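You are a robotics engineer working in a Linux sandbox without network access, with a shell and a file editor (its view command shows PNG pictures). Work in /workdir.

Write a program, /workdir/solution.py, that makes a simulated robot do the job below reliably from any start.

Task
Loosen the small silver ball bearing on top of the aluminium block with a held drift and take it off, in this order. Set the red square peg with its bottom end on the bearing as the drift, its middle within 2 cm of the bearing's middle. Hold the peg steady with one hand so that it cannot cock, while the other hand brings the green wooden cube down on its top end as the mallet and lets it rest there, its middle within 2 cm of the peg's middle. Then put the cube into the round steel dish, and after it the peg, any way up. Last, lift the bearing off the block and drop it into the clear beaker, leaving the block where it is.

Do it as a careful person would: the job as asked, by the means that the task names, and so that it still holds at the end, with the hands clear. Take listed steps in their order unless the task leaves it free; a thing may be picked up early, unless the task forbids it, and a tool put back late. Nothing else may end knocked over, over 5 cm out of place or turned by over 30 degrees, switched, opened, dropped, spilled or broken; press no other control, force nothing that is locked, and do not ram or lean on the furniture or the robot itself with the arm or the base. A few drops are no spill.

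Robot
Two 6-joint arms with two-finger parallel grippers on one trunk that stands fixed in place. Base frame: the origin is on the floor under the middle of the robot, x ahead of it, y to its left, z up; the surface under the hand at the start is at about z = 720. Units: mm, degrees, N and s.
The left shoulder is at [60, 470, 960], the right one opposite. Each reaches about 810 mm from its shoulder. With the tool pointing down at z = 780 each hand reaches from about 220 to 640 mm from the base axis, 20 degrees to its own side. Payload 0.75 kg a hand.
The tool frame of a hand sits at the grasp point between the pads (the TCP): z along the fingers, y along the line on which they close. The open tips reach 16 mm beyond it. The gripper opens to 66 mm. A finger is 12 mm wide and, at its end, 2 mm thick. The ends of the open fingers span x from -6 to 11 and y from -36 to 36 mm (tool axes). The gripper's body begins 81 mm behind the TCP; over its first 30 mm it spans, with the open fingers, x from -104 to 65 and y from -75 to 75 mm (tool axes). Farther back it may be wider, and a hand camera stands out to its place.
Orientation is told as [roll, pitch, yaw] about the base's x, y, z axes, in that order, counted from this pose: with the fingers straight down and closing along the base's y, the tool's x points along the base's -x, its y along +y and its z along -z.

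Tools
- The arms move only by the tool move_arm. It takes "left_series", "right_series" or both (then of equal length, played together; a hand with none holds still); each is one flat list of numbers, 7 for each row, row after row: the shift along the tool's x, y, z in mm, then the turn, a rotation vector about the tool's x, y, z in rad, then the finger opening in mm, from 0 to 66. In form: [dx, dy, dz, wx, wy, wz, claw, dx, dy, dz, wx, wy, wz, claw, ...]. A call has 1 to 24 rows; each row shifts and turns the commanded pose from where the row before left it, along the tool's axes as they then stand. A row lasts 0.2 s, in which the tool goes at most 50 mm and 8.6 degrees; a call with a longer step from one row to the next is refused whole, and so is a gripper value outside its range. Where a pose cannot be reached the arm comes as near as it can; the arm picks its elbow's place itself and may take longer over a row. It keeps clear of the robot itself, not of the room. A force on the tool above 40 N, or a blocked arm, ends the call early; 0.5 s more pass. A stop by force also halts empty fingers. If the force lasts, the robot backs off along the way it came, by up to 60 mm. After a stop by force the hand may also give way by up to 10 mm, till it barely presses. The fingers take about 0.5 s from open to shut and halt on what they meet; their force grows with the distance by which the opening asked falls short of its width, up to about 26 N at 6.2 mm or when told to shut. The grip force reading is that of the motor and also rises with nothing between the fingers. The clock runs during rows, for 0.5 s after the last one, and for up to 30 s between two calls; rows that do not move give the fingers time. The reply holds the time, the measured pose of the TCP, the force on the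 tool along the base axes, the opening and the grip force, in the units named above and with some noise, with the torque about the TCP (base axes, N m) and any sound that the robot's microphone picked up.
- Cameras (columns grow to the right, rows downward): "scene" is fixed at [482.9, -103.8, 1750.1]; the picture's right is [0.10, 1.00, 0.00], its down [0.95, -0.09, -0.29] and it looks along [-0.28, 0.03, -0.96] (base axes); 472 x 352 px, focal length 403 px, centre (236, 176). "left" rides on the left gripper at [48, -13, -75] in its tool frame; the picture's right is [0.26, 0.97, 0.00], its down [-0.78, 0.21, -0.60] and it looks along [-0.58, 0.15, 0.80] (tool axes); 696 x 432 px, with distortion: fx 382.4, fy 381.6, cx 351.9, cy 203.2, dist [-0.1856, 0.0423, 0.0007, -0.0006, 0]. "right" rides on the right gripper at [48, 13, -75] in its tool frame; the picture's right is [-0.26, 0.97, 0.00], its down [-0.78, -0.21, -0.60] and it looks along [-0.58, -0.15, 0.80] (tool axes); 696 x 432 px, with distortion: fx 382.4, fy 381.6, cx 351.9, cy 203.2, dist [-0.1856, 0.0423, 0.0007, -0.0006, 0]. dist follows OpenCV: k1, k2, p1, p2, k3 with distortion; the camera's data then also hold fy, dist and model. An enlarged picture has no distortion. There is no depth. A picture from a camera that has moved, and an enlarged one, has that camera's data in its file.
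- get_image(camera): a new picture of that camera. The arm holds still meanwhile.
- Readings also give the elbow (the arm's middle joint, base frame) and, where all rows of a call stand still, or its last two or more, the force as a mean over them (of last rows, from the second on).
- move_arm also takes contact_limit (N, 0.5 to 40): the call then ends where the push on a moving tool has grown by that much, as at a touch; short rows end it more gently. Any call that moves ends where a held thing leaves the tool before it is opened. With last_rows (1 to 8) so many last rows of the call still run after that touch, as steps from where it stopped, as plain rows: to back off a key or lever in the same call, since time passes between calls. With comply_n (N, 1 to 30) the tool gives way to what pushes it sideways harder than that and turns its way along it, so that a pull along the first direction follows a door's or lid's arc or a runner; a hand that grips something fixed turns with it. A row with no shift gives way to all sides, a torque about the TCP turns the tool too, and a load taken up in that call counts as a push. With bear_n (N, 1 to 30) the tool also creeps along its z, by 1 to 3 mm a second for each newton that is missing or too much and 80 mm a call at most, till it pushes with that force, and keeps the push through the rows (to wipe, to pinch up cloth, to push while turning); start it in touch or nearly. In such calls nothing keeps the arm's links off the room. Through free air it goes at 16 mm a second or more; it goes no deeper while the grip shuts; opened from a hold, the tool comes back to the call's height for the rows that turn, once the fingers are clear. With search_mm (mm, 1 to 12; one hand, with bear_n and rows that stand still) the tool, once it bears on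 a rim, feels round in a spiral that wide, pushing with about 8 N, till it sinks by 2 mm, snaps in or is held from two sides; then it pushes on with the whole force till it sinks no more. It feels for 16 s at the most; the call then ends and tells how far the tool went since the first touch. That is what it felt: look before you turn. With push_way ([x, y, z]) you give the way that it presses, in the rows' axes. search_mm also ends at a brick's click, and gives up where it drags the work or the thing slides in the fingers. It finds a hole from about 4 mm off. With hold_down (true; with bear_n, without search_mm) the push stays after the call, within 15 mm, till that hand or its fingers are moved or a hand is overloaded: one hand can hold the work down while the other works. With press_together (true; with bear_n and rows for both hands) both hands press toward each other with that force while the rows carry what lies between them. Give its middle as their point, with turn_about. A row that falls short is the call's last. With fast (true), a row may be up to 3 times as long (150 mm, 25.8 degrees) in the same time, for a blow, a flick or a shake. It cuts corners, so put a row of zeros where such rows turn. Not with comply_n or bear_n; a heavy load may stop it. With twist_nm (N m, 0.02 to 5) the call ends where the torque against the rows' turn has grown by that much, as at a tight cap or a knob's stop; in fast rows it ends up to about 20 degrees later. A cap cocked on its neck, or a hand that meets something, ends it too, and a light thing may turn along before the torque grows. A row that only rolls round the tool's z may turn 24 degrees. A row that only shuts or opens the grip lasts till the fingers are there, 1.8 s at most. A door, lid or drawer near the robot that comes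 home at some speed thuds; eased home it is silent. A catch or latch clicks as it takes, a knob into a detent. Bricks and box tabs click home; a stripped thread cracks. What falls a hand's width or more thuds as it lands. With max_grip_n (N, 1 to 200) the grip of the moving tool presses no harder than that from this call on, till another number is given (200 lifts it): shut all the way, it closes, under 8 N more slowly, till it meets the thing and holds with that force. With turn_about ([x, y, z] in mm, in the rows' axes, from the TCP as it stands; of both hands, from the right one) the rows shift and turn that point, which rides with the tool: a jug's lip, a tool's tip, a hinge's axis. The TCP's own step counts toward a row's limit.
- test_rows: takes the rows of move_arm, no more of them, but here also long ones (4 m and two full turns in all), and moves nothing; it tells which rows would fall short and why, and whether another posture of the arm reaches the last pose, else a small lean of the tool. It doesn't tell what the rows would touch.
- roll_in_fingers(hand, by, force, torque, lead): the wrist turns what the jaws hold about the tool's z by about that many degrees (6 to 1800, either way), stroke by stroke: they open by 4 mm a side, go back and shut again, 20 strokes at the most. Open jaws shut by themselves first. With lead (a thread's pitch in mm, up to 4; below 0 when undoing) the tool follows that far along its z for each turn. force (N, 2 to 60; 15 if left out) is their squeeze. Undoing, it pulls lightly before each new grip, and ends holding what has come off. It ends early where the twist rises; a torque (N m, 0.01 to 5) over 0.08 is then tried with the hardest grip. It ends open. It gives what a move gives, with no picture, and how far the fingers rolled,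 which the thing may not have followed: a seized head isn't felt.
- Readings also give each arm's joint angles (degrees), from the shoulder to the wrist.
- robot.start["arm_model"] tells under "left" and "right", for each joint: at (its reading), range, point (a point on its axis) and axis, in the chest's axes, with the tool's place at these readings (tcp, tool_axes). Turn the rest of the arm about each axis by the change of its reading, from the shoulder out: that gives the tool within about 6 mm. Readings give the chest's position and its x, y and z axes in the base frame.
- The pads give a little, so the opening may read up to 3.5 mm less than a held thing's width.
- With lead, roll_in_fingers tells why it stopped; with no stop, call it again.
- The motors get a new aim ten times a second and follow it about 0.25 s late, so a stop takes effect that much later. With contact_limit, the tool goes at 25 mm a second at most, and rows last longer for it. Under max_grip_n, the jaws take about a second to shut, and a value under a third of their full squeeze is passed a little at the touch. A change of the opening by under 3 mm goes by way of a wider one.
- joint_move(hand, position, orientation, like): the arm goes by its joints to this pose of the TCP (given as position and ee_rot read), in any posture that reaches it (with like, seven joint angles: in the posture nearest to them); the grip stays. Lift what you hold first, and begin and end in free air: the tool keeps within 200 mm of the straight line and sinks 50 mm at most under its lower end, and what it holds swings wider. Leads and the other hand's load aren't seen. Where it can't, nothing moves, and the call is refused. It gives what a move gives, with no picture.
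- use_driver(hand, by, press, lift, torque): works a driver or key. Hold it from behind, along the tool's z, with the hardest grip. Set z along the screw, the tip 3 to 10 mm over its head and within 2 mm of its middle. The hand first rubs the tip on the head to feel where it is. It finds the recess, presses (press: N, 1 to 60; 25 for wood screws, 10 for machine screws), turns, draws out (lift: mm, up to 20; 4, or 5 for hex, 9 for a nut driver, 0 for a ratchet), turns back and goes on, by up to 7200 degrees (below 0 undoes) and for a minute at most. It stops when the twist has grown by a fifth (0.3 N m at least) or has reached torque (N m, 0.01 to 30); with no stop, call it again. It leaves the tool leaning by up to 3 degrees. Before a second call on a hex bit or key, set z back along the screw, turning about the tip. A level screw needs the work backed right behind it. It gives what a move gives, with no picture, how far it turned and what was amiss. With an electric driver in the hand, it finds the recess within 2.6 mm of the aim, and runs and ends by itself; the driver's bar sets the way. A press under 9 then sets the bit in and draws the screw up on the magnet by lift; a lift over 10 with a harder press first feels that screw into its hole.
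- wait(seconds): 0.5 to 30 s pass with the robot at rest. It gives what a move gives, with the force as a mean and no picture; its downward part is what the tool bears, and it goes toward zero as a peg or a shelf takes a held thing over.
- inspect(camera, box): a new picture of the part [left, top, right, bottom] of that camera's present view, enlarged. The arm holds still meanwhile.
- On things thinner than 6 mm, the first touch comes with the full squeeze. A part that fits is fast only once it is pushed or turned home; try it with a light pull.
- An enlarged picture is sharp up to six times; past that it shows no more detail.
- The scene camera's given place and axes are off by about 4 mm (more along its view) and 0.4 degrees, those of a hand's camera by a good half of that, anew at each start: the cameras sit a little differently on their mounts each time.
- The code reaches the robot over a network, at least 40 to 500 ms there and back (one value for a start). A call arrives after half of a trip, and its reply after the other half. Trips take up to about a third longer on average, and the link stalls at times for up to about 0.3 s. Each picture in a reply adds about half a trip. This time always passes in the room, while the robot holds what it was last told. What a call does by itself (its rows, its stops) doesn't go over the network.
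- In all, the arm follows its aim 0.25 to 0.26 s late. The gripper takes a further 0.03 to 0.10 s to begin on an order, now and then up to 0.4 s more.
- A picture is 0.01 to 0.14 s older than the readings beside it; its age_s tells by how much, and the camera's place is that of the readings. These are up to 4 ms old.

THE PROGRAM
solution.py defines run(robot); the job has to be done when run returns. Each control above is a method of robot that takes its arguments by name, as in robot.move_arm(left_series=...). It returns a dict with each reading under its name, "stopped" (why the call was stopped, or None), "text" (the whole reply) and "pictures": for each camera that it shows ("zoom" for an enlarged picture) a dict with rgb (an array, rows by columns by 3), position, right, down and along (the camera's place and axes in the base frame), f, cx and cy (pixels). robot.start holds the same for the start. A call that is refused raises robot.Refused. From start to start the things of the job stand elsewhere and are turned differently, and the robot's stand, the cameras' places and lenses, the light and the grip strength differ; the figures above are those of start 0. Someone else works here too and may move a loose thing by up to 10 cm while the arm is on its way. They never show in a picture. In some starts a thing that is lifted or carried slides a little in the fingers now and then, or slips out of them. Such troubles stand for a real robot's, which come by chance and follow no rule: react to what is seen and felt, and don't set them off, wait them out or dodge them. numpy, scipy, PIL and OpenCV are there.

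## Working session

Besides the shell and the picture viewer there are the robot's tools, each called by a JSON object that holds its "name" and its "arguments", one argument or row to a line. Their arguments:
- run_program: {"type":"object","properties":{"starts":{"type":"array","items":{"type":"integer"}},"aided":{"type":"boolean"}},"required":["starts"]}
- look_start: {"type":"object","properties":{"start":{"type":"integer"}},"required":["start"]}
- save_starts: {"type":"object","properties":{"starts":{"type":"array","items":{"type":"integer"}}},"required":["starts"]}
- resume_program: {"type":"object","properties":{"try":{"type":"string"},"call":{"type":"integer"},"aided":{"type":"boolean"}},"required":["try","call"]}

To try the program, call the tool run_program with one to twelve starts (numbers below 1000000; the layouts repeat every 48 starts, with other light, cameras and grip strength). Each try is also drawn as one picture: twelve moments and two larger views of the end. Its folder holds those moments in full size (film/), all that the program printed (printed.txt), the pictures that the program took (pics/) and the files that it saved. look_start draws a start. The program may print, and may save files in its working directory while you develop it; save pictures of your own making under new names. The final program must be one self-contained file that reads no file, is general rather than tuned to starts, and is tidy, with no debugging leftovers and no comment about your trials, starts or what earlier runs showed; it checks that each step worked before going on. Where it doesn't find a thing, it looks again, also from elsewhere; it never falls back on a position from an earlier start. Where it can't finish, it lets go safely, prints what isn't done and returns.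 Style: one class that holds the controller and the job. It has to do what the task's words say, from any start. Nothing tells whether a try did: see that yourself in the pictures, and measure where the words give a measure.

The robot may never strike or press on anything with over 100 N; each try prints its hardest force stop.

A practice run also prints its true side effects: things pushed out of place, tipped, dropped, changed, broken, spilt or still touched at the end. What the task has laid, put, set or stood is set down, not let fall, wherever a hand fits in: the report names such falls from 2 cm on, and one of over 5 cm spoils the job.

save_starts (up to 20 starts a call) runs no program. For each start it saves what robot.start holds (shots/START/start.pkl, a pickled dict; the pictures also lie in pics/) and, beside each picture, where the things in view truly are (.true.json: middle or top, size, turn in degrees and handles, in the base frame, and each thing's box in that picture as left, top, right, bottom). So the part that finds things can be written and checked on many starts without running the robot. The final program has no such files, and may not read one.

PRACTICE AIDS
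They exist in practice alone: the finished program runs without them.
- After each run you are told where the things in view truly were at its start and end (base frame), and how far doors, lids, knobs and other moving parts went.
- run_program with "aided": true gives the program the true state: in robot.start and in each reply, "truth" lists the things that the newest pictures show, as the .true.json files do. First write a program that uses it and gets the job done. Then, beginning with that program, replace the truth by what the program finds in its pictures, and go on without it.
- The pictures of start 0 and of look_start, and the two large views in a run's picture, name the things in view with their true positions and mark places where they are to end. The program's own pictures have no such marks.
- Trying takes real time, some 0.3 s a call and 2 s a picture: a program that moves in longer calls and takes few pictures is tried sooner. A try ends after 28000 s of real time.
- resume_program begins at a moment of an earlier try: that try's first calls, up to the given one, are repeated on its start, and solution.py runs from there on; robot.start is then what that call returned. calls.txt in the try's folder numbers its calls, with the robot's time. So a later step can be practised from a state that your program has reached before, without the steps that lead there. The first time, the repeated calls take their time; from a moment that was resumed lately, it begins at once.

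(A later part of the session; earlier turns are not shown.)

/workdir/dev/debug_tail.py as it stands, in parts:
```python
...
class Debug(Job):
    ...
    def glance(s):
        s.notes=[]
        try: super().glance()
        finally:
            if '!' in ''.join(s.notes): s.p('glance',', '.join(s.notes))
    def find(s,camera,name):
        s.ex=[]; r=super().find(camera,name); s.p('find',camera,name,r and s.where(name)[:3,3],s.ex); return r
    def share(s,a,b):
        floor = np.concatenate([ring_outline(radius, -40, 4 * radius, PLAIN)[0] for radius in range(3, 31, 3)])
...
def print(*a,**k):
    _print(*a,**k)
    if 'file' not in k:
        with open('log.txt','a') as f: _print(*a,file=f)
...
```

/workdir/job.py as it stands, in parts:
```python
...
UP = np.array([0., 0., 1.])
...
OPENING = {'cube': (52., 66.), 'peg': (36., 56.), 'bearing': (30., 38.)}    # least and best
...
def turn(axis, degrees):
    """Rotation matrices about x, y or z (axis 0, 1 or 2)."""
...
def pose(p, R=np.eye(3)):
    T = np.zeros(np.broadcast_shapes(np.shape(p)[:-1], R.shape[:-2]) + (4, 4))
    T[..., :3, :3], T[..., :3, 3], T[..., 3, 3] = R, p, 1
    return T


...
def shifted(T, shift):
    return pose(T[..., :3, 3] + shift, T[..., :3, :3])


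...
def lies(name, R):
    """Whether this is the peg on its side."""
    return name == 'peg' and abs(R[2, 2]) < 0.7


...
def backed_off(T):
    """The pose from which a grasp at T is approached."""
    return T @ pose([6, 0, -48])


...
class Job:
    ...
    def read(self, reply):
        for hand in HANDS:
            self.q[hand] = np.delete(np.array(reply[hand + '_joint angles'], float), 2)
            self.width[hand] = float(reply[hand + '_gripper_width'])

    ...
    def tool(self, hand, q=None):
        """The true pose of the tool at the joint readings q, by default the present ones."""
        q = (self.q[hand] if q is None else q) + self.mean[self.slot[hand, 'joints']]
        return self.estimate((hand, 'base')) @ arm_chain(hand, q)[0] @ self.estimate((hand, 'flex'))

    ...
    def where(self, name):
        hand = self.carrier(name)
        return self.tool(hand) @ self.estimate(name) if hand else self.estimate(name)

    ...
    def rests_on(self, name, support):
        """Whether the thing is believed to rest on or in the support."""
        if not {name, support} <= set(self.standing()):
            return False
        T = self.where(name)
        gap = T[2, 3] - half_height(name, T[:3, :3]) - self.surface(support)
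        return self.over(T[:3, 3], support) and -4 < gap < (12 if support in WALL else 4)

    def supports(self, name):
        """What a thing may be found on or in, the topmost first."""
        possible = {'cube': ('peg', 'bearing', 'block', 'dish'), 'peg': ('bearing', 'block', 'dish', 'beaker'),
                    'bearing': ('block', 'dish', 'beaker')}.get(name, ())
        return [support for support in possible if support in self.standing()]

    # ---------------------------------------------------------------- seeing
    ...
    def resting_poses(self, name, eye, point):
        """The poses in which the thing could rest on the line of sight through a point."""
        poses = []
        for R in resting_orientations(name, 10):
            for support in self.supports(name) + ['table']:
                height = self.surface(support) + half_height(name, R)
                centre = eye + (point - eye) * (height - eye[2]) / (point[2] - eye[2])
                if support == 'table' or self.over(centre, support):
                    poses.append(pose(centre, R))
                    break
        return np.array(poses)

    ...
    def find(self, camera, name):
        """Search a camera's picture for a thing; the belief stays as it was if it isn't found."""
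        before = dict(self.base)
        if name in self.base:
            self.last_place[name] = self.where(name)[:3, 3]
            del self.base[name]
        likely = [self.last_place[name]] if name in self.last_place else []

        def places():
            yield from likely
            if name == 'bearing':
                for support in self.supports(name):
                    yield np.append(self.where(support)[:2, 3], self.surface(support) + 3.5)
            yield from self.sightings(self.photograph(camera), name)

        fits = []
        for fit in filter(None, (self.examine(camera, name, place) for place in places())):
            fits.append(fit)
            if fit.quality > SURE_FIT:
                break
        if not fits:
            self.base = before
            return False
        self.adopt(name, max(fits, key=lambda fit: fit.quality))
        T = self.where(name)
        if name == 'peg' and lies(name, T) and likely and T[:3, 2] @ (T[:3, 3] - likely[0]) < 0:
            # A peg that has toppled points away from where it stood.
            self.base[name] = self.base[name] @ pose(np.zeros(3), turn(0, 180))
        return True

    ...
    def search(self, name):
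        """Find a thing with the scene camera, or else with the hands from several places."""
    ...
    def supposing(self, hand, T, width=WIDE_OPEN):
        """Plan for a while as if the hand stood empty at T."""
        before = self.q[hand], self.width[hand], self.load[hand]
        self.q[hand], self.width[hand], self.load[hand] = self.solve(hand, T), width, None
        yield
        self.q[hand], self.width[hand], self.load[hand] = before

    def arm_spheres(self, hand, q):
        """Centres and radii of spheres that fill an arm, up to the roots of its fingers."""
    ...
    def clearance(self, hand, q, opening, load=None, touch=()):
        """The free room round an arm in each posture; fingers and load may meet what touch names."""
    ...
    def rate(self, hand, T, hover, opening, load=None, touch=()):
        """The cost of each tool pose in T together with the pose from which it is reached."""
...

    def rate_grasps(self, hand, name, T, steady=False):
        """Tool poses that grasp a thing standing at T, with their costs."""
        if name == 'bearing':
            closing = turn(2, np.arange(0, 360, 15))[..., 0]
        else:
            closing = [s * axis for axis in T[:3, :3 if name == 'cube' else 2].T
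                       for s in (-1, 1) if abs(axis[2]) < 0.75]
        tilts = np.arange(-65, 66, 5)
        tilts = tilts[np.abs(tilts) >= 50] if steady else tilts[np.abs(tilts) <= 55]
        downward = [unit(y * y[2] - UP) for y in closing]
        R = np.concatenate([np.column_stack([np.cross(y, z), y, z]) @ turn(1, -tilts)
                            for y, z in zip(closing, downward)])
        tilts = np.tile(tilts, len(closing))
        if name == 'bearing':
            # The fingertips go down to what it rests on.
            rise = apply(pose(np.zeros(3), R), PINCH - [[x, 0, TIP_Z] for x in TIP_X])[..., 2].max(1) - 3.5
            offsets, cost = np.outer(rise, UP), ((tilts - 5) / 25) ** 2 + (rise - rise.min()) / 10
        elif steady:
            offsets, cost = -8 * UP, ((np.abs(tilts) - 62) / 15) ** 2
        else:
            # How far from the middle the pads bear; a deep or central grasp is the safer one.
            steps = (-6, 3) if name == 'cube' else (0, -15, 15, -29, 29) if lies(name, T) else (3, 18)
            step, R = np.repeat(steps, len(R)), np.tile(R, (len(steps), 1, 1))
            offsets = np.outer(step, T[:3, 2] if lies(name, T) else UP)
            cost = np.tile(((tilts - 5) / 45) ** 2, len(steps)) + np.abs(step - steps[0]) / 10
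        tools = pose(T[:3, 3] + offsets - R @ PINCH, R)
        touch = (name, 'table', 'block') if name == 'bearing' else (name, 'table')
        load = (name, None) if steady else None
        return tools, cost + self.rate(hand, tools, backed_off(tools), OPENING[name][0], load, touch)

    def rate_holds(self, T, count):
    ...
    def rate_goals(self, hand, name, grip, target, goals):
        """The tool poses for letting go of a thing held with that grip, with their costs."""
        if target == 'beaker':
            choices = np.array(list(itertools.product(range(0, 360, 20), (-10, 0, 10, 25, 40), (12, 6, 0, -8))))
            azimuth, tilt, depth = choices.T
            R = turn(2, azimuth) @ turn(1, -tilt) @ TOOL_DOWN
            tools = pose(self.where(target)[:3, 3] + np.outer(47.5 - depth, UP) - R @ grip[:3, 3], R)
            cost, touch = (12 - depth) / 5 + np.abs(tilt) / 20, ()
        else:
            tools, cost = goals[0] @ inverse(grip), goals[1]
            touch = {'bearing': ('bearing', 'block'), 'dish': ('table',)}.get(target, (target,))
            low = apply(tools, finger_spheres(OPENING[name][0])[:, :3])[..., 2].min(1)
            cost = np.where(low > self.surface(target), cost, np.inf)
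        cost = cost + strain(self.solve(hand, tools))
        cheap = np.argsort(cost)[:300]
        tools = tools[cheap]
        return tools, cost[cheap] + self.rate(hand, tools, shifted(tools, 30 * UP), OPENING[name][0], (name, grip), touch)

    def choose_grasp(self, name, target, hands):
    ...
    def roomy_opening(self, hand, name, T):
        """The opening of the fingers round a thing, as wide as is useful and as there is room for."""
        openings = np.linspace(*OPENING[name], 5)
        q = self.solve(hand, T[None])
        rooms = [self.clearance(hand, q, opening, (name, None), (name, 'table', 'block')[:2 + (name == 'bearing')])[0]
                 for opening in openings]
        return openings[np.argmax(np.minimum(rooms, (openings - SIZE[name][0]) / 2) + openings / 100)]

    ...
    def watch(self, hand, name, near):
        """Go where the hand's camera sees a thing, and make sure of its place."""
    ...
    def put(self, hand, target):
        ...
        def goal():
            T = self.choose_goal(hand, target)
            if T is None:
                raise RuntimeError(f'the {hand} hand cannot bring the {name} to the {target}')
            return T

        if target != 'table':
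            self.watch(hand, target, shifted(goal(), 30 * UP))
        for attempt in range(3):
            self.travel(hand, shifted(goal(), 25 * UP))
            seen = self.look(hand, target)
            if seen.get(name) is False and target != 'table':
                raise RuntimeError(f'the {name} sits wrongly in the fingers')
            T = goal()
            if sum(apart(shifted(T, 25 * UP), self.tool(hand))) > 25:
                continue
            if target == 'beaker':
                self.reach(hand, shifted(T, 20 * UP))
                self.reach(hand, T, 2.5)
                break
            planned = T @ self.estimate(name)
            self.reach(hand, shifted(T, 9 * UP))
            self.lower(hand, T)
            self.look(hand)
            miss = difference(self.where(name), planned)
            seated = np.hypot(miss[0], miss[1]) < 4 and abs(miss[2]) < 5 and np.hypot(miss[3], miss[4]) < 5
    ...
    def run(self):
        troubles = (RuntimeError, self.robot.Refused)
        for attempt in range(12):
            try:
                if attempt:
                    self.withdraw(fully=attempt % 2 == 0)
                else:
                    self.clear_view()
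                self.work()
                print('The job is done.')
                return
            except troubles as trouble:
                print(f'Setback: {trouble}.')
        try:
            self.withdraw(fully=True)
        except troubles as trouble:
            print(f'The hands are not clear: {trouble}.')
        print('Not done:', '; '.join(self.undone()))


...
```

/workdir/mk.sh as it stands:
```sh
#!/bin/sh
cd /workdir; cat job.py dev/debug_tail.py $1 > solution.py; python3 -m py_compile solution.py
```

View /workdir/dev/m.png

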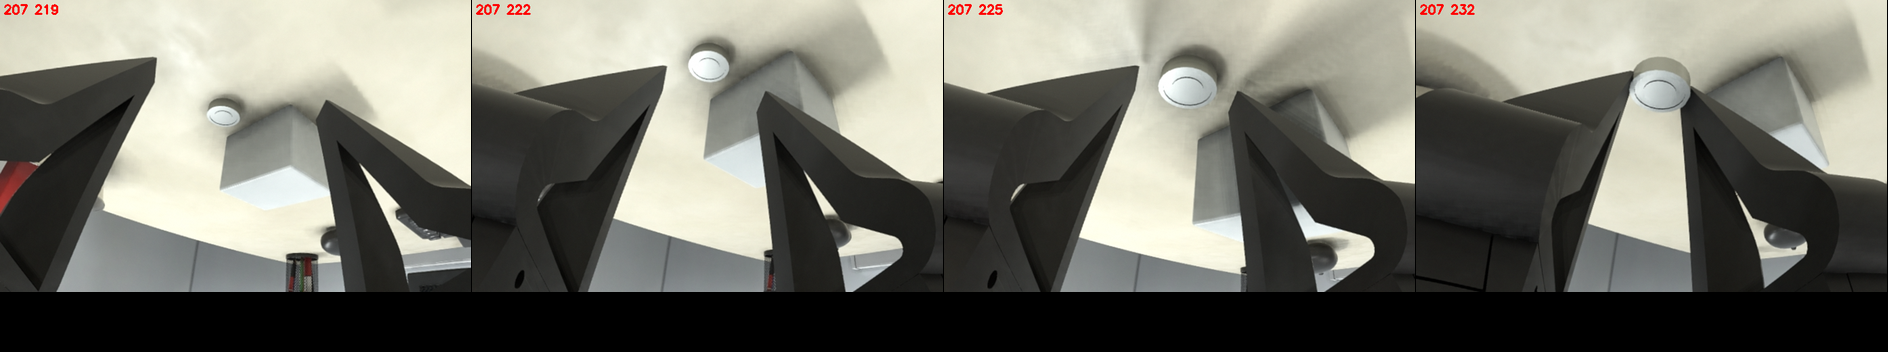

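```bash
cd /workdir && python3 - <<'E'
s=open('job.py').read()
def rep(a,b,n=1):
    global s
    assert s.count(a)==n,(a,s.count(a))
    s=s.replace(a,b)
rep("""        possible = {'cube': ('peg', 'bearing', 'block', 'dish'), 'peg': ('bearing', 'block', 'dish', 'beaker'),
                    'bearing': ('block', 'dish', 'beaker')}.get(name, ())
""","""        possible = {'cube': ('peg', 'bearing', 'block', 'dish'),
                    'peg': ('cube', 'bearing', 'block', 'dish', 'beaker'),
                    'bearing': ('block', 'dish', 'beaker')}.get(name, ())
""")
rep("""            for support in self.supports(name) + ['table']:
                height""","""            for support in self.supports(name) + ['table']:
                if support == 'cube' and not lies(name, R):
                    continue
                height""")
rep("""        touch = (name, 'table', 'block') if name == 'bearing' else (name, 'table')
        load = (name, None) if steady else None
        return tools, cost + self.rate(hand, tools, backed_off(tools), OPENING[name][0], load, touch)
""","""        load, touch = (name, None) if steady else None, self.touchable(name)
        return tools, cost + self.rate(hand, tools, backed_off(tools), OPENING[name][0], load, touch)
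""")
rep("""        rooms = [self.clearance(hand, q, opening, (name, None), (name, 'table', 'block')[:2 + (name == 'bearing')])[0]
                 for opening in openings]
""","""        rooms = [self.clearance(hand, q, opening, (name, None), self.touchable(name))[0] for opening in openings]
""")
rep("""    def rate_grasps(self, hand, name, T, steady=False):
""","""    def touchable(self, name):
        \"\"\"What the fingers may meet as they take hold of a thing.\"\"\"
        return (name, 'table') + ('block',) * (name == 'bearing' and self.rests_on(name, 'block'))

    def rate_grasps(self, hand, name, T, steady=False):
""")
open('job.py','w').write(s)
E
grep -n -B3 -A25 "STOP" runs/020_start199/log.txt | cut -c1-200; grep -n -A32 "DROP" runs/020_start204/log.txt | cut -c1-200
```

```text
80-DROP at [373.4 -44.2 839.4]
81-Setback: injected drop.
82-[180 365s] PUT right peg table
83:   STOP move_arm stopped in row 10 (right hand): the held thing left the tool; the commanded pose is now the measured one time_s: 367.9 | left_position: [326.2, 474.4, 1035.0] | left_ee_rot: [0.2, 
84-Setback: the right arm was stopped (stopped in row 10 (right hand): the held thing left the tool; the commanded pose is now the measured one).
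85-[193 382s] find scene peg [371.  -45.3 810.7] [0, 0.89]
86-[196 382s] look l  | fing! 0.60/0, cube 0.73/0, peg 0.85/0, bloc 0.63/1 |  pe[3 0 1] be[5 1 1] cu[5 1 0] 
87-[197 382s] look r  | fing 0.89/1, cube 0.78/2, peg 0.87/4, dish! 0.50/1, bloc 0.73/1 |  pe[3 0 1] be[5 1 1] cu[5 1 0] 
88-[197 382s] GRASP right peg [371.8 -44.2 827. ] tilt 5 q [ 53.  41.  73.   0.  66. -19.]
89-[201 400s] look r peg | fing 0.88/0, peg 0.87/1, bloc 0.76/1 |  pe[3 0 1] be[4 1 1] cu[4 1 0] 
90-[204 405s] look r peg | fing 0.89/1, peg 0.90/1, bloc 0.80/0 |  pe[3 0 1] be[4 1 1] cu[4 1 0] 
91-[207 410s] look r peg | fing 0.93/1, peg 0.88/0, bloc 0.75/0 |  pe[3 0 1] be[4 1 1] cu[4 1 0] 
92-[209 413s] look r peg | fing 0.93/1, peg 0.89/0, bloc 0.79/0 |  pe[3 0 1] be[4 1 1] cu[4 1 0] 
93-[210 416s]   width 23.0 force 25.8
94-[212 420s] look r  | peg 0.87/0, bear 0.79/1 |  pe[4 0 0] be[4 0 1] cu[4 1 0] grip [ 3.  -0.  16.2][-174.5]
95-[212 420s] PUT right peg dish
96-[216 428s] look r dish | peg 0.87/0, dish 0.55/2 |  pe[4 0 0]t1 be[4 0 1] cu[4 1 0] grip [ 3.3 -0.1 19.7][-174.]
97-[218 432s] look r dish | peg 0.84/0, dish 0.78/1 |  pe[4 0 0] be[4 0 1] cu[4 1 0] grip [ 3.4 -0.  19.6][-174.2]
98-[223 444s]   lower 4 [ 2.   1.9  0.3  0.3 -0.4  0.2] [1.2, 2.3, 5.2]
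99-[224 444s] look r  | peg 0.71/0 |  pe[4 0 1] be[4 0 1] cu[5 0 0] grip [ 3.3  0.  19.5][-174.4]
100-[226 448s] look r peg | fing 0.94/0, peg 0.78/0 |  pe[4 0 1] be[4 0 1] cu[5 0 0] 
101-[226 448s]   off [-23.5   1.6  30.5] {'peg': ([308.0, -253.0, 771.0], 0), 'dish': ([331.0, -254.0, 741.0], 0)}
102-[231 462s] GRASP left bearing [374.3 -50.5 784.6] tilt 15 q [60. 54. 58. -4. 53.  2.]
103-[235 484s] look l bearing | fing 0.88/0, bear 0.74/1, bloc 0.76/1 |  pe[4 0 1] be[4 0 1] cu[5 0 0] 
104-[238 489s] look l bearing | fing 0.94/0, bear 0.71/1, bloc 0.74/0 |  pe[4 0 1] be[4 0 1] cu[5 0 0] 
105-[241 496s]   reach 3 [-0.6  0.2 -0.1]
106-[242 496s] look l bearing | fing 0.94/0, bear 0.71/1, bloc 0.60/0 |  pe[4 0 1] be[4 0 1] cu[5 0 0] 
107-[246 506s]   lower 4 [ 1.  -0.6 -0.2 -0.2 -0.1 -0.1] [3.2, -4.6, -0.5]
108-[247 508s]   width 20.9 force 25.0
38:DROP at [ 431.1 -148.9  872.9]
39-Setback: injected drop.
40-[91 164s] find scene cube [ 402.  -150.8  740. ] [0.73, 0.74, 0, 0, 0, 0]
41-[95 164s] look l  | peg 0.68/0 |  pe[-1 -2  0] be[ 0 -3  1] cu[-1 -3  0]t90 
42-[96 164s] look r  | fing 0.89/1, cube 0.87/2, peg 0.88/2, bloc 0.62/3 |  pe[-2 -2  0] be[ 0 -3  1] cu[-2 -2  0]t90 
43-[98 173s] look l peg | fing 0.94/1, peg 0.86/0, bloc! 0.55/0 |  pe[-1 -2  1] be[ 0 -3  1] cu[-2 -2  0]t90 
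44-[101 186s] GRASP right cube [ 405.4 -145.5  745.8] tilt -15 q [44. 51. 72.  0. 71. -5.]
45-[105 193s] look r cube | fing 0.93/1, cube 0.84/1, bloc 0.62/1 |  pe[-1 -2  1] be[-1 -2  1] cu[-2 -2  0]t90 
46-[108 197s] look r cube | fing 0.94/1, cube 0.87/1 |  pe[-1 -2  1] be[ 0 -2  1] cu[-2 -2  0]t90 
47-[110 201s] look r cube | fing 0.92/1, cube 0.89/0 |  pe[-1 -2  1] be[-1 -2  1] cu[-2 -2  0]t90 
48-[111 204s]   width 38.6 force 32.7
49-[113 207s] look r  | cube 0.87/0 |  pe[-1 -2  1] be[-1 -2  1] cu[-2 -2  0]t90 grip [3.7 0.  7.6][165.1]
50-[113 207s] PUT right cube table
51-[116 219s] look r table | cube 0.84/0 |  pe[-1 -2  1] be[-1 -2  1] cu[-1 -4 -1]t90 grip [3.5 0.  7.7][164.5]
52-[122 232s]   lower 5 [ 1.1  1.2 -1.   0.2 -0.4  0.2] [-2.9, -1.2, 0.2]
53-[123 232s] look r  | cube 0.87/0 |  pe[-1 -2  1] be[-1 -2  1] cu[-2 -4 -2]t90 grip [3.4 0.  7.7][164.3]
54-[125 240s] look r cube | fing 0.93/1, cube 0.90/1 |  pe[-1 -2  1] be[-1 -2  1] cu[-1 -3  0]t90 
55-[128 252s] GRASP left peg [423.  -40.8 806.6] tilt -60 q [40. 60. 61. 69. 59. 67.]
56-[132 264s] look l peg | fing 0.92/0, peg 0.89/0, cube 0.87/2, bloc 0.62/1 |  pe[-1 -2  1] be[-1 -2  1] cu[-2 -3  0]t90 
57-[135 268s] look l peg | fing 0.95/0, peg 0.85/0, bloc! 0.53/1 |  pe[-1 -2  1] be[-1 -2  1] cu[-2 -3  0]t90 
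58-[137 272s] look l peg | fing 0.94/0, peg 0.86/1, bloc! 0.50/0 |  pe[-1 -2  1] be[-1 -2  1] cu[-2 -3  0]t90 
59-[138 275s]   width 22.8 force 32.4
60-[140 277s] look l peg | peg 0.83/2 |  pe[-1 -2  1] be[-1 -2  1] cu[-2 -3  0]t90 
61-[140 277s] GRASP right cube [ 538.7 -179.9  747.2] tilt 15 q [ 34.  49.  75. -10.  43.  42.]
62-[144 287s] look r cube | fing 0.95/0, cube 0.89/1 |  pe[ 0 -2  0] be[-1 -3  1] cu[-2 -2  0]t90 
63-[146 290s] look r cube | fing 0.95/0, cube 0.86/1 |  pe[-1 -2  0] be[-1 -3  1] cu[-2 -3  0]t90 
64-[149 297s]   reach 3 [0.7 1.2 2.5]
65-[150 297s] look r cube | fing 0.94/0, cube 0.89/0 |  pe[-1 -2  0] be[-1 -3  1] cu[-2 -3  0]t90 
66-[151 301s]   width 38.9 force 32.4
67-[153 304s] look r  | cube 0.83/1 |  pe[-1 -3  0] be[-1 -3  1] cu[-1 -3  0]t90 grip [ 3.4  0.1 10.4][-163.8]
68-[153 304s] PUT right cube peg
69-[156 310s] look r peg | cube 0.79/0, peg 0.90/1 |  pe[-1 -2 -1] be[-1 -3  1] cu[ 0 -2  0]t91 grip [ 3.2  0.1 10.4][-162.8]
70-[158 314s] look r peg | cube 0.78/3 |  pe[-1 -2 -1] be[-1 -3  1] cu[-1 -3  0]t91 grip [ 3.6  0.1 10.3][-165.1]
```

```bash
cd /workdir && for t in dish beaker peg bearing cube; do a=$(cat runs/01[789]_*/log.txt runs/020_*/log.txt 2>/dev/null | grep -E "look . $t \|" | wc -l); k=${t:0:4}; b=$(cat runs/01[789]_*/log.txt runs/020_*/log.txt 2>/dev/null| grep -E "look . $t \|" | cut -d'|' -f2 | grep -c "$k!"); c=$(cat runs/01[789]_*/log.txt runs/020_*/log.txt 2>/dev/null| grep -E "look . $t \|" | cut -d'|' -f2 | grep -vc "$k"); echo $t looks $a failed $b unseen $c; done; grep -E "look . (dish|beaker|peg|bearing|cube) \|" runs/01[789]_*/log.txt runs/020_*/log.txt | python3 -c "
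import sys,re
for l in sys.stdin:
    m=re.search(r'look . (\w+) \|([^|]*)',l)
    if m.group(1)[:4]+'!' in m.group(2): print(l[:150].strip())
"; awk 'length>120' job.py | wc -l; awk 'length>110' job.py | wc -l; python3 -m pyflakes job.py 2>&1 | head
```

```text
dish looks 120 failed 0 unseen 25
beaker looks 58 failed 0 unseen 0
peg looks 547 failed 19 unseen 30
bearing looks 170 failed 0 unseen 26
cube looks 323 failed 0 unseen 0
runs/019_start195/log.txt:[163 325s] look r peg | fing 0.94/0, peg! 0.19/4, bloc 0.78/0, bear 0.81/0, peg! 0.25/9 |  pe[22 -7 25]t90 be[0 2 1] cu[2 1
runs/019_start195/log.txt:[166 329s] look r peg | fing 0.92/0, peg! 0.21/4, bloc 0.78/0, bear 0.80/1, peg! 0.23/6 |  pe[22 -7 25]t90 be[0 2 1] cu[2 1
runs/019_start195/log.txt:[184 357s] look r peg | fing 0.95/0, peg! 0.26/11, bloc 0.80/1, bear 0.82/0, peg! 0.27/5 |  pe[-13  10  25]t90 be[-1  3  1]
runs/019_start195/log.txt:[187 361s] look r peg | fing 0.95/0, peg! 0.24/3, bloc 0.81/0, bear 0.81/0, peg! 0.24/2 |  pe[-13  10  25]t90 be[-1  3  1] c
runs/019_start195/log.txt:[207 396s] look r peg | fing 0.94/0, peg! 0.49/1, cube 0.81/1, peg! 0.49/2 |  pe[0 3 4]t90 be[-1  3  1] cu[2 2 0]
runs/019_start195/log.txt:[213 405s] look r peg | fing 0.94/1, peg! 0.45/1, peg! 0.45/1 |  pe[-1  3 -5]t90 be[0 3 1] cu[2 2 0]
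runs/019_start195/log.txt:[231 438s] look r peg | fing 0.94/0, peg! 0.49/1, cube 0.80/1, peg! 0.49/0 |  pe[-1  3 -5]t90 be[0 3 1] cu[2 2 0]
runs/019_start195/log.txt:[237 447s] look r peg | fing 0.95/0, peg! 0.45/1, peg! 0.45/1 |  pe[-1  3 -5]t90 be[0 3 1] cu[2 2 0]
runs/019_start195/log.txt:[255 480s] look r peg | fing 0.93/2, peg! 0.49/3, cube 0.80/0, peg! 0.49/0 |  pe[-1  3 -5]t90 be[0 3 1] cu[2 3 0]
runs/019_start195/log.txt:[258 484s] look r peg | fing 0.92/1, peg! 0.21/10, cube 0.81/0, bear 0.71/1, peg! 0.21/8 |  pe[-1  3 -5]t90 be[0 3 1] cu[2 3
runs/019_start195/log.txt:[281 529s] look r peg | fing 0.94/1, peg! 0.49/2, cube 0.81/0, peg! 0.49/2 |  pe[0 3 4]t90 be[0 3 1] cu[2 3 0]
runs/019_start195/log.txt:[284 534s] look r peg | fing 0.91/1, peg! 0.20/4, cube 0.81/0, bear 0.72/1, peg! 0.20/5 |  pe[0 3 4]t90 be[-1  3  1] cu[2 3
runs/019_start195/log.txt:[307 577s] look r peg | fing 0.94/1, peg! 0.50/2, cube 0.80/0, peg! 0.50/2 |  pe[0 3 3]t90 be[0 3 1] cu[2 3 0]
runs/019_start195/log.txt:[310 581s] look r peg | fing 0.91/1, peg! 0.20/4, cube 0.82/0, bear 0.70/1, peg! 0.20/4 |  pe[0 3 3]t90 be[0 3 1] cu[2 3 0]
runs/019_start195/log.txt:[333 624s] look r peg | fing 0.94/1, peg! 0.49/3, cube 0.81/0, peg! 0.49/2 |  pe[0 3 4]t90 be[0 3 1] cu[2 3 0]
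runs/019_start195/log.txt:[339 633s] look r peg | fing 0.95/0, peg! 0.45/2, peg! 0.45/1 |  pe[-1  3 -4]t90 be[0 3 1] cu[2 3 0]
runs/019_start195/log.txt:[357 665s] look r peg | fing 0.93/1, peg! 0.49/1, cube 0.81/0, peg! 0.49/1 |  pe[-1  3 -4]t90 be[0 3 1] cu[2 3 0]
runs/019_start195/log.txt:[360 670s] look r peg | fing 0.91/1, peg! 0.20/9, cube 0.81/0, bear 0.72/0, peg! 0.21/7 |  pe[-1  3 -4]t90 be[0 3 1] cu[2 3
runs/019_start198/log.txt:[63 114s] look l peg | fing 0.86/1, peg! 0.00/0, peg! 0.00/8 |  pe[-27 -67   0]t90 be[ 4 -1  0] cu[ 3 -1  0]
1
19
python3.13: No module named pyflakes
```

```bash
cd /workdir && python3 - <<'E'
s=open('job.py').read()
def rep(a,b,n=1):
    global s
    assert s.count(a)==n,(a,s.count(a))
    s=s.replace(a,b)
rep("""                raise RuntimeError(f'the {name} sits wrongly in the fingers')
            T = goal()
""","""                raise RuntimeError(f'the {name} sits wrongly in the fingers')
            if seen.get(target) is False and not attempt:
                self.watch(hand, target, self.tool(hand))
                continue
            T = goal()
""")
rep("""        yield
        self.q[hand], self.width[hand], self.load[hand] = before
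""","""        try:
            yield
        finally:
            self.q[hand], self.width[hand], self.load[hand] = before
""")
rep("""        tools = tools[cheap]
        return tools, cost[cheap] + self.rate(hand, tools, shifted(tools, 30 * UP), OPENING[name][0], (name, grip), touch)
""","""        tools, cost = tools[cheap], cost[cheap]
        return tools, cost + self.rate(hand, tools, shifted(tools, 30 * UP), OPENING[name][0], (name, grip), touch)
""")
rep("""        troubles = (RuntimeError, self.robot.Refused)
""","""        \"\"\"Do the job, taking it up again after each setback for as long as there is hope.\"\"\"
        troubles = (RuntimeError, ValueError, LookupError, self.robot.Refused)
""")
open('job.py','w').write(s)
E
python3 - <<'E'
import ast,re,collections
s=open('/workdir/job.py').read(); t=ast.parse(s)
names=collections.Counter(re.findall(r'[A-Za-z_]\w*',s))
for n in ast.walk(t):
    if isinstance(n,(ast.FunctionDef,)) and names[n.name]<2: print('unused def',n.name)
    if isinstance(n,ast.Assign):
        for x in ast.walk(n):
            if isinstance(x,ast.Name) and isinstance(x.ctx,ast.Store) and names[x.id]<2: print('unused',x.id)
            if isinstance(x,ast.Attribute) and isinstance(x.ctx,ast.Store) and names[x.attr]<2: print('unused attr',x.attr)
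for f in ast.walk(t):
    if isinstance(f,ast.FunctionDef):
        st={x.id for x in ast.walk(f) if isinstance(x,ast.Name) and isinstance(x.ctx,ast.Store)}|{a.arg for a in f.args.args}
        ld={x.id for x in ast.walk(f) if isinstance(x,ast.Name) and isinstance(x.ctx,ast.Load)}
        u=st-ld-{'_','self'}
        if u: print(f.name,u)
print(max(len(l) for l in s.splitlines()))
E
sed -n '/GRASP left peg/,/Setback/p' runs/019_start198/log.txt | tail -8 | cut -c1-170; grep -B6 "has been moved" runs/018_*/log.txt | cut -c1-170
```

```text
unused def __init__
118
[263 585s] look l beaker | beak 0.63/2 |  pe[4 2 1]t180 be[5 0 1]t6 cu[3 2 0] grip [ 6.   0.  15.6][-164.8]
[266 592s]   off [  0.4  -0.8 -40. ] {'bearing': ([338.0, 235.0, 826.0], 6), 'beaker': ([342.0, 237.0, 767.0], 0)}
[270 602s] beaker change 0.273 med 0.027
[276 602s] beaker change 0.274 med 0.026
[277 602s] look l  | fing 0.64/0, bloc 0.82/2, beak 0.63/0 |  pe[4 2 1]t180 be[5 0 0] cu[3 2 0] 
[278 602s] look r  | fing 0.91/0, bloc 0.77/1 |  pe[3 2 1]t180 be[5 0 0] cu[3 2 0] 
The job is done.
[278 602s] cpu 141 offsets [ 0.5  0.   0.1 -1.5 -2.1  3.9] [-0.3  0.6 -0.6 -0.5  1.7 -2.7]
runs/018_start178/log.txt-[61 127s] look l peg | fing 0.93/3, peg 0.88/3, bloc 0.64/4 |  pe[-4  5  1] be[-4  4  1] cu[-3  5  0] 
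runs/018_start178/log.txt-[62 130s]   width 22.9 force 31.7
runs/018_start178/log.txt-[64 132s] look l peg | peg 0.82/1 |  pe[-4  6  0] be[-4  4  1] cu[-3  5  0] 
runs/018_start178/log.txt-[64 132s] GRASP right cube [ 583.3 -247.7  747.2] tilt 20 q [24. 48. 80. -9. 33. 23.]
runs/018_start178/log.txt-[75 142s] find scene cube [ 633.5 -167.3  740. ] [0, 0.74, 0, 0, 0, 0]
runs/018_start178/log.txt-[75 142s] glance cube! 0.00/0, cube! 0.00/0, cube 0.73/6
runs/018_start178/log.txt:Setback: the cube has been moved.
```

```bash
cd /workdir && sed -n 1,62p runs/019_start198/log.txt | grep -v "find scene.*\[0\.[0-9]*\]$" | cut -c1-190; grep -l "left the tool\|has slipped" runs/*/printed.txt; ls -d runs/01[0-9]_* runs/020_* | wc -l
```

```text
[8 5s] find scene dish [ 287.4 -152.7  741. ] [0.71, 0, 0, 0, 0]
[16 5s] find scene cube [ 436.3 -229.8  740. ] [0.73, 0, 0, 0, 0]
[22 5s] look l  | fing 0.67/1, cube 0.88/3, peg 0.87/3, bloc 0.83/2, beak 0.64/2 |  pe[4 0 1] be[3 1 1] cu[2 1 0] 
[23 5s] look r  | fing 0.89/7, cube 0.86/4, peg 0.81/3, bloc 0.75/3, beak! 0.42/1 |  pe[3 0 1] be[2 0 1] cu[1 0 0] 
FAULT ('peg', 'bearing', -0.9)
[23 5s] GRASP left peg [466.2  66.2 773.9] tilt 20 q [ 38.  52.  65.  23.  59. -81.]
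[28 43s] glance cube 0.87/0, peg!, peg 0.70/7, dish! 0.31/11, dish 0.71/0, bloc 0.86/8, beak 0.66/0
[29 43s] look l peg | fing 0.94/0, peg 0.85/3, cube 0.89/1, bloc 0.85/0, bear 0.80/0 |  pe[ 4 -1  1] be[ 4 -1  1] cu[ 2 -1  0] 
[32 50s] look l peg | fing 0.91/1, peg 0.84/1, cube 0.88/0, bear 0.80/0 |  pe[ 4 -1  1] be[ 4 -1  0] cu[ 2 -1  0] 
[34 54s] look l peg | fing 0.92/0, peg 0.78/2, cube 0.87/0, bear 0.81/0 |  pe[ 4 -1  1] be[ 4 -1  0] cu[ 2 -1  0] 
[35 58s]   width 23.2 force 30.7
DROP at [457.7  75.6 794.5]
Setback: injected drop.
[39 66s] PUT left peg table
   STOP move_arm stopped in row 8 (left hand): the held thing left the tool; the commanded pose is now the measured one time_s: 68.2 | left_position: [465.8, 93.2, 830.0] | left_ee_rot: [-1.
Setback: the left arm was stopped (stopped in row 8 (left hand): the held thing left the tool; the commanded pose is now the measured one).
[52 83s] find scene peg [414.2  93.5 732. ] [0.69, 0.83]
[55 83s] look l  | fing 0.71/1, cube 0.86/2, peg 0.77/1, bloc 0.83/3, beak! 0.58/0 |  pe[ 5 -1  0]t90 be[ 5 -1  0] cu[ 4 -1  0] 
[56 83s] look r  | fing 0.89/0, cube 0.87/1, peg 0.80/2, bloc 0.73/4, beak! 0.38/0 |  pe[ 5 -1  0]t90 be[ 4 -1  0] cu[ 3 -1  0] 
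[56 83s] GRASP left peg [411.9  93.1 744.9] tilt 25 q [ 53.  42.  94. -35.  33.  72.]
[60 108s] look l peg | fing 0.91/1, peg 0.89/2 |  pe[ 5 -1  0]t90 be[ 4 -1  0] cu[ 3 -1  0] 
[63 114s] look l peg | fing 0.86/1, peg! 0.00/0, peg! 0.00/8 |  pe[-27 -67   0]t90 be[ 4 -1  0] cu[ 3 -1  0] 
Setback: the peg is not where it was.
[74 130s] find scene peg [446.8 159.1 732. ] [0, 0.79]
[77 130s] look l  | fing 0.68/0, cube 0.87/2, peg 0.86/1, bloc 0.81/2, beak 0.64/0 |  pe[ 5 -1  0]t90 be[5 0 0] cu[ 4 -1  0] 
[78 130s] look r  | fing 0.89/0, cube 0.86/1, peg 0.80/1, bloc 0.76/3, beak! 0.41/1 |  pe[ 5 -1  0]t90 be[4 0 0] cu[ 3 -1  0] 
[78 130s] GRASP left peg [453.3 158.4 743.6] tilt -15 q [35. 56. 63.  9. 77. 23.]
[82 154s] look l peg | fing 0.95/0, peg 0.91/0 |  pe[ 5 -1  0]t90 be[5 0 0] cu[ 3 -1  0] 
[85 159s] look l peg | fing 0.94/2, peg 0.90/0 |  pe[ 5 -1  0]t90 be[5 0 0] cu[ 3 -1  0] 
[88 166s]   reach 3 [ 0.8 -0.3  2. ]
[89 166s] look l peg | fing 0.94/2, peg 0.84/2 |  pe[ 5 -1  0]t90 be[5 0 0] cu[ 3 -1  0] 
[90 170s]   width 23.1 force 29.4
[92 173s] look l  | peg 0.84/0 |  pe[ 5 -1  0]t90 be[5 0 0] cu[ 3 -1  0] grip [ 2.9 -0.  14. ][-105.2]
[92 173s] PUT left peg bearing
[96 183s] glance cube 0.87/0, dish! 0.29/2, dish 0.70/0, bloc 0.88/7, beak 0.75/1
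[97 183s] look l bearing | peg 0.82/4, bear 0.78/0, cube 0.82/1 |  pe[3 1 1]t144 be[4 0 0] cu[ 3 -1  0] grip [ 3.7 -0.1 15.8][-104.5]
[100 193s] look l bearing | peg 0.86/0 |  pe[ 3  0 -1]t179 be[4 0 0] cu[ 3 -1  0] grip [ 3.7 -0.1 16.1][-104.1]
[106 207s]   lower 4 [ 0.4 -1.7 -0.4 -0.2 -0.1 -0.2] [-0.3, -4.4, -5.0]
[107 207s] look l  | peg 0.85/0 |  pe[ 4  1 -1]t180 be[4 0 0] cu[ 3 -1  0] grip [ 3.5 -0.1 16.4][-104.]
[109 211s] look l peg | fing! 0.58/0, peg 0.87/1 |  pe[5 1 0]t180 be[4 0 0] cu[ 3 -1  0] 
[109 211s]   off [ 0.4 -1.7 40.9] {'peg': ([420.0, -3.0, 810.0], 180), 'bearing': ([420.0, 0.0, 769.0], 0)}
[114 229s] GRASP left peg [427.1  10.6 806.2] tilt -60 q [35. 50. 81. 82. 54. 55.]
[119 243s] look l peg | fing 0.93/0, peg 0.88/2, dish! 0.46/1, bloc 0.75/1 |  pe[4 0 0]t180 be[4 0 0] cu[ 3 -1  0] 
[122 249s] look l peg | fing 0.95/0, peg 0.87/1, bloc 0.70/0 |  pe[4 0 0]t180 be[4 0 0] cu[ 3 -1  0] 
[125 255s] look l peg | fing 0.95/0, peg 0.84/0, bloc 0.64/1 |  pe[4 0 0]t180 be[4 0 0] cu[ 3 -1  0] 
[126 258s]   width 23.0 force 30.6
[128 260s] look l peg | peg 0.82/0 |  pe[ 4  0 -1]t180 be[4 0 0] cu[ 3 -1  0] 
[128 260s] GRASP right cube [ 438.4 -227.1  747.4] tilt 15 q [  27.   42.   92.   18.   51. -123.]
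[131 268s] look r cube | fing 0.93/0, cube 0.88/4, dish! 0.52/2 |  pe[ 5  0 -1]t180 be[5 0 0] cu[ 4 -1  0] 
[133 272s] look r cube | fing 0.93/0, cube 0.88/1, dish! 0.51/2 |  pe[ 5  0 -1]t180 be[5 0 0] cu[ 4 -1  0] 
[136 280s]   reach 3 [ 0.8 -0.2  1. ]
[137 280s] look r cube | fing 0.93/0, cube 0.89/0 |  pe[ 5  0 -1]t180 be[5 0 0] cu[ 4 -1  0] 
[139 282s] look r cube | fing 0.93/0, cube 0.88/0 |  pe[ 5  0 -1]t180 be[5 0 0] cu[ 4 -1  0] 
[141 285s] look r cube | fing 0.93/0, cube 0.88/0 |  pe[ 5  0 -1]t180 be[5 0 0] cu[ 4 -1  0] 
[142 288s]   width 38.8 force 30.5
[144 292s] look r  | cube 0.77/0 |  pe[ 4  0 -1]t180 be[5 0 0] cu[ 4 -1  0] grip [0.7 0.1 8.1][-164.8]
[144 292s] PUT right cube peg
[148 304s] look r peg | cube 0.72/1, peg 0.86/2 |  pe[ 4 -1  0]t180 be[ 4 -1  0] cu[ 3 -1  0] grip [0.8 0.1 8.1][-166.2]
runs/012_start97/printed.txt
runs/013_start99/printed.txt
runs/019_start198/printed.txt
runs/020_start199/printed.txt
79
```

```bash
cd /workdir && for r in 012_start97 013_start99; do echo == $r; grep -B7 -A3 -m1 "left the tool\|has slipped" runs/$r/printed.txt | cut -c1-200; done; grep -n "last_place" job.py
```

```text
== 012_start97
[396 690s]   reach 1 [-1.  -0.5  2.1]
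[398 693s]   lower 2 [ 1.5  4.2 11.   0.8  0.1 -0.3] [-13.1, -11.8, 23.8]
[399 693s] look r  | cube 0.79/0, dish 0.60/0 |  pe[ 5 -4  1] be[ 6 -1  1] cu[ 4  1 -1] grip [13.2  0.7 37.7][-130.3]
Setback: the cube would not settle on the dish.
[410 708s] look l  | fing 0.74/0, peg 0.83/3, dish! 0.47/1, bloc 0.76/1, beak! 0.45/1 |  pe[ 5 -4  1] be[ 6 -1  1] cu[ 5 -1  1]t38 
[411 708s] look r  | cube 0.83/9, peg 0.63/2, bloc 0.68/1 |  pe[ 5 -4  1] be[ 6 -1  1] cu[ 4 -3  1]t38 grip [14.9  0.5 37.8][-127.3]
[411 708s] PUT right cube dish
   STOP move_arm stopped in row 18 (right hand): the held thing left the tool; the commanded pose is now the measured one time_s: 717.5 | left_position: [318.4, 469.3, 1038.6] | left_ee_rot: [-1.0, -1
Setback: the right arm was stopped (stopped in row 18 (right hand): the held thing left the tool; the commanded pose is now the measured one).
[415 720s] look r  | cube! 0.00/0, cube! 0.00/2, bloc 0.67/4 |  pe[ 5 -4  1] be[ 6 -1  1] cu[367 388 840]t90 grip [14.9  0.5 37.8][-127.3]
[428 726s] find scene cube False 7 pics 0.00
== 013_start99
[369 798s] look r peg | fing 0.93/0, peg 0.89/3 |  pe[7 2 1] be[7 1 1] cu[6 0 0] 
[372 803s] look r peg | fing 0.93/0, peg 0.86/2 |  pe[7 2 1] be[6 1 1] cu[6 0 0] 
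[373 806s]   width 23.1 force 32.8
[375 809s] look r  | peg! 0.41/4, peg! 0.45/1 |  pe[ 7  1 17]t2 be[6 1 1] cu[6 0 0] grip [ 3.7  0.  16.1][-160.5]
[375 809s] PUT right peg table
[377 812s] look r table | peg! 0.41/4, peg! 0.44/1 |  pe[ 6  2 18]t2 be[6 1 1] cu[6 0 0] grip [ 3.7  0.  16.1][-160.5]
Setback: the peg sits wrongly in the fingers.
   STOP move_arm stopped in row 13 (right hand): the held thing left the tool; the commanded pose is now the measured one time_s: 819.0 | left_position: [323.9, 466.4, 1041.9] | left_ee_rot: [-2.0, -1
Setback: the right arm was stopped (stopped in row 13 (right hand): the held thing left the tool; the commanded pose is now the measured one).
[382 822s] look r  | peg! 0.00/0, peg! 0.00/0 |  pe[-37 -17 126]t90 be[6 1 1] cu[6 0 0] grip [ 3.7  0.  16.1][-160.5]
[389 832s] find scene peg [480.5 -16.6 732. ] 1 pics 0.88
459:        self.last_place = {}
878:            self.last_place[name] = self.where(name)[:3, 3]
880:        likely = [self.last_place[name]] if name in self.last_place else []
1586:                self.last_place[name] = self.where(name)[:3, 3]
```

```bash
cd /workdir && python3 - <<'E'
s=open('job.py').read()
def rep(a,b,n=1):
    global s
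    assert s.count(a)==n,(a,s.count(a))
    s=s.replace(a,b)
rep("        self.last_place = {}\n","        self.last_pose = {}                 # where each thing was before it was lost\n")
rep("""            self.last_place[name] = self.where(name)[:3, 3]
            del self.base[name]
        likely = [self.last_place[name]] if name in self.last_place else []

        def places():
            yield from likely
""","""            self.last_pose[name] = self.where(name)
            del self.base[name]
        former = self.last_pose.get(name)

        def places():
            if former is not None:
                yield former[:3, 3]
""")
rep("""        if name == 'peg' and lies(name, T) and likely and T[:3, 2] @ (T[:3, 3] - likely[0]) < 0:
            # A peg that has toppled points away from where it stood.
            self.base[name] = self.base[name] @ pose(np.zeros(3), turn(0, 180))
""","""        if lies(name, T) and former is not None:
            # A lying peg's top end points as it did before, or away from where it stood.
            top_way = former[:3, 2] if lies(name, former) else T[:3, 3] - former[:3, 3]
            if T[:3, 2] @ top_way < 0:
                self.base[name] = self.base[name] @ pose(np.zeros(3), turn(0, 180))
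""")
rep("                self.last_place[name] = self.where(name)[:3, 3]\n","                self.last_pose[name] = self.where(name)\n")
open('job.py','w').write(s)
E
grep -n "last_place" job.py dev/*.py | grep -v job_v; export OMP_NUM_THREADS=1 OPENBLAS_NUM_THREADS=1; ./mk.sh; cp job.py dev/job_v9.py
```

```text
(no output)
```

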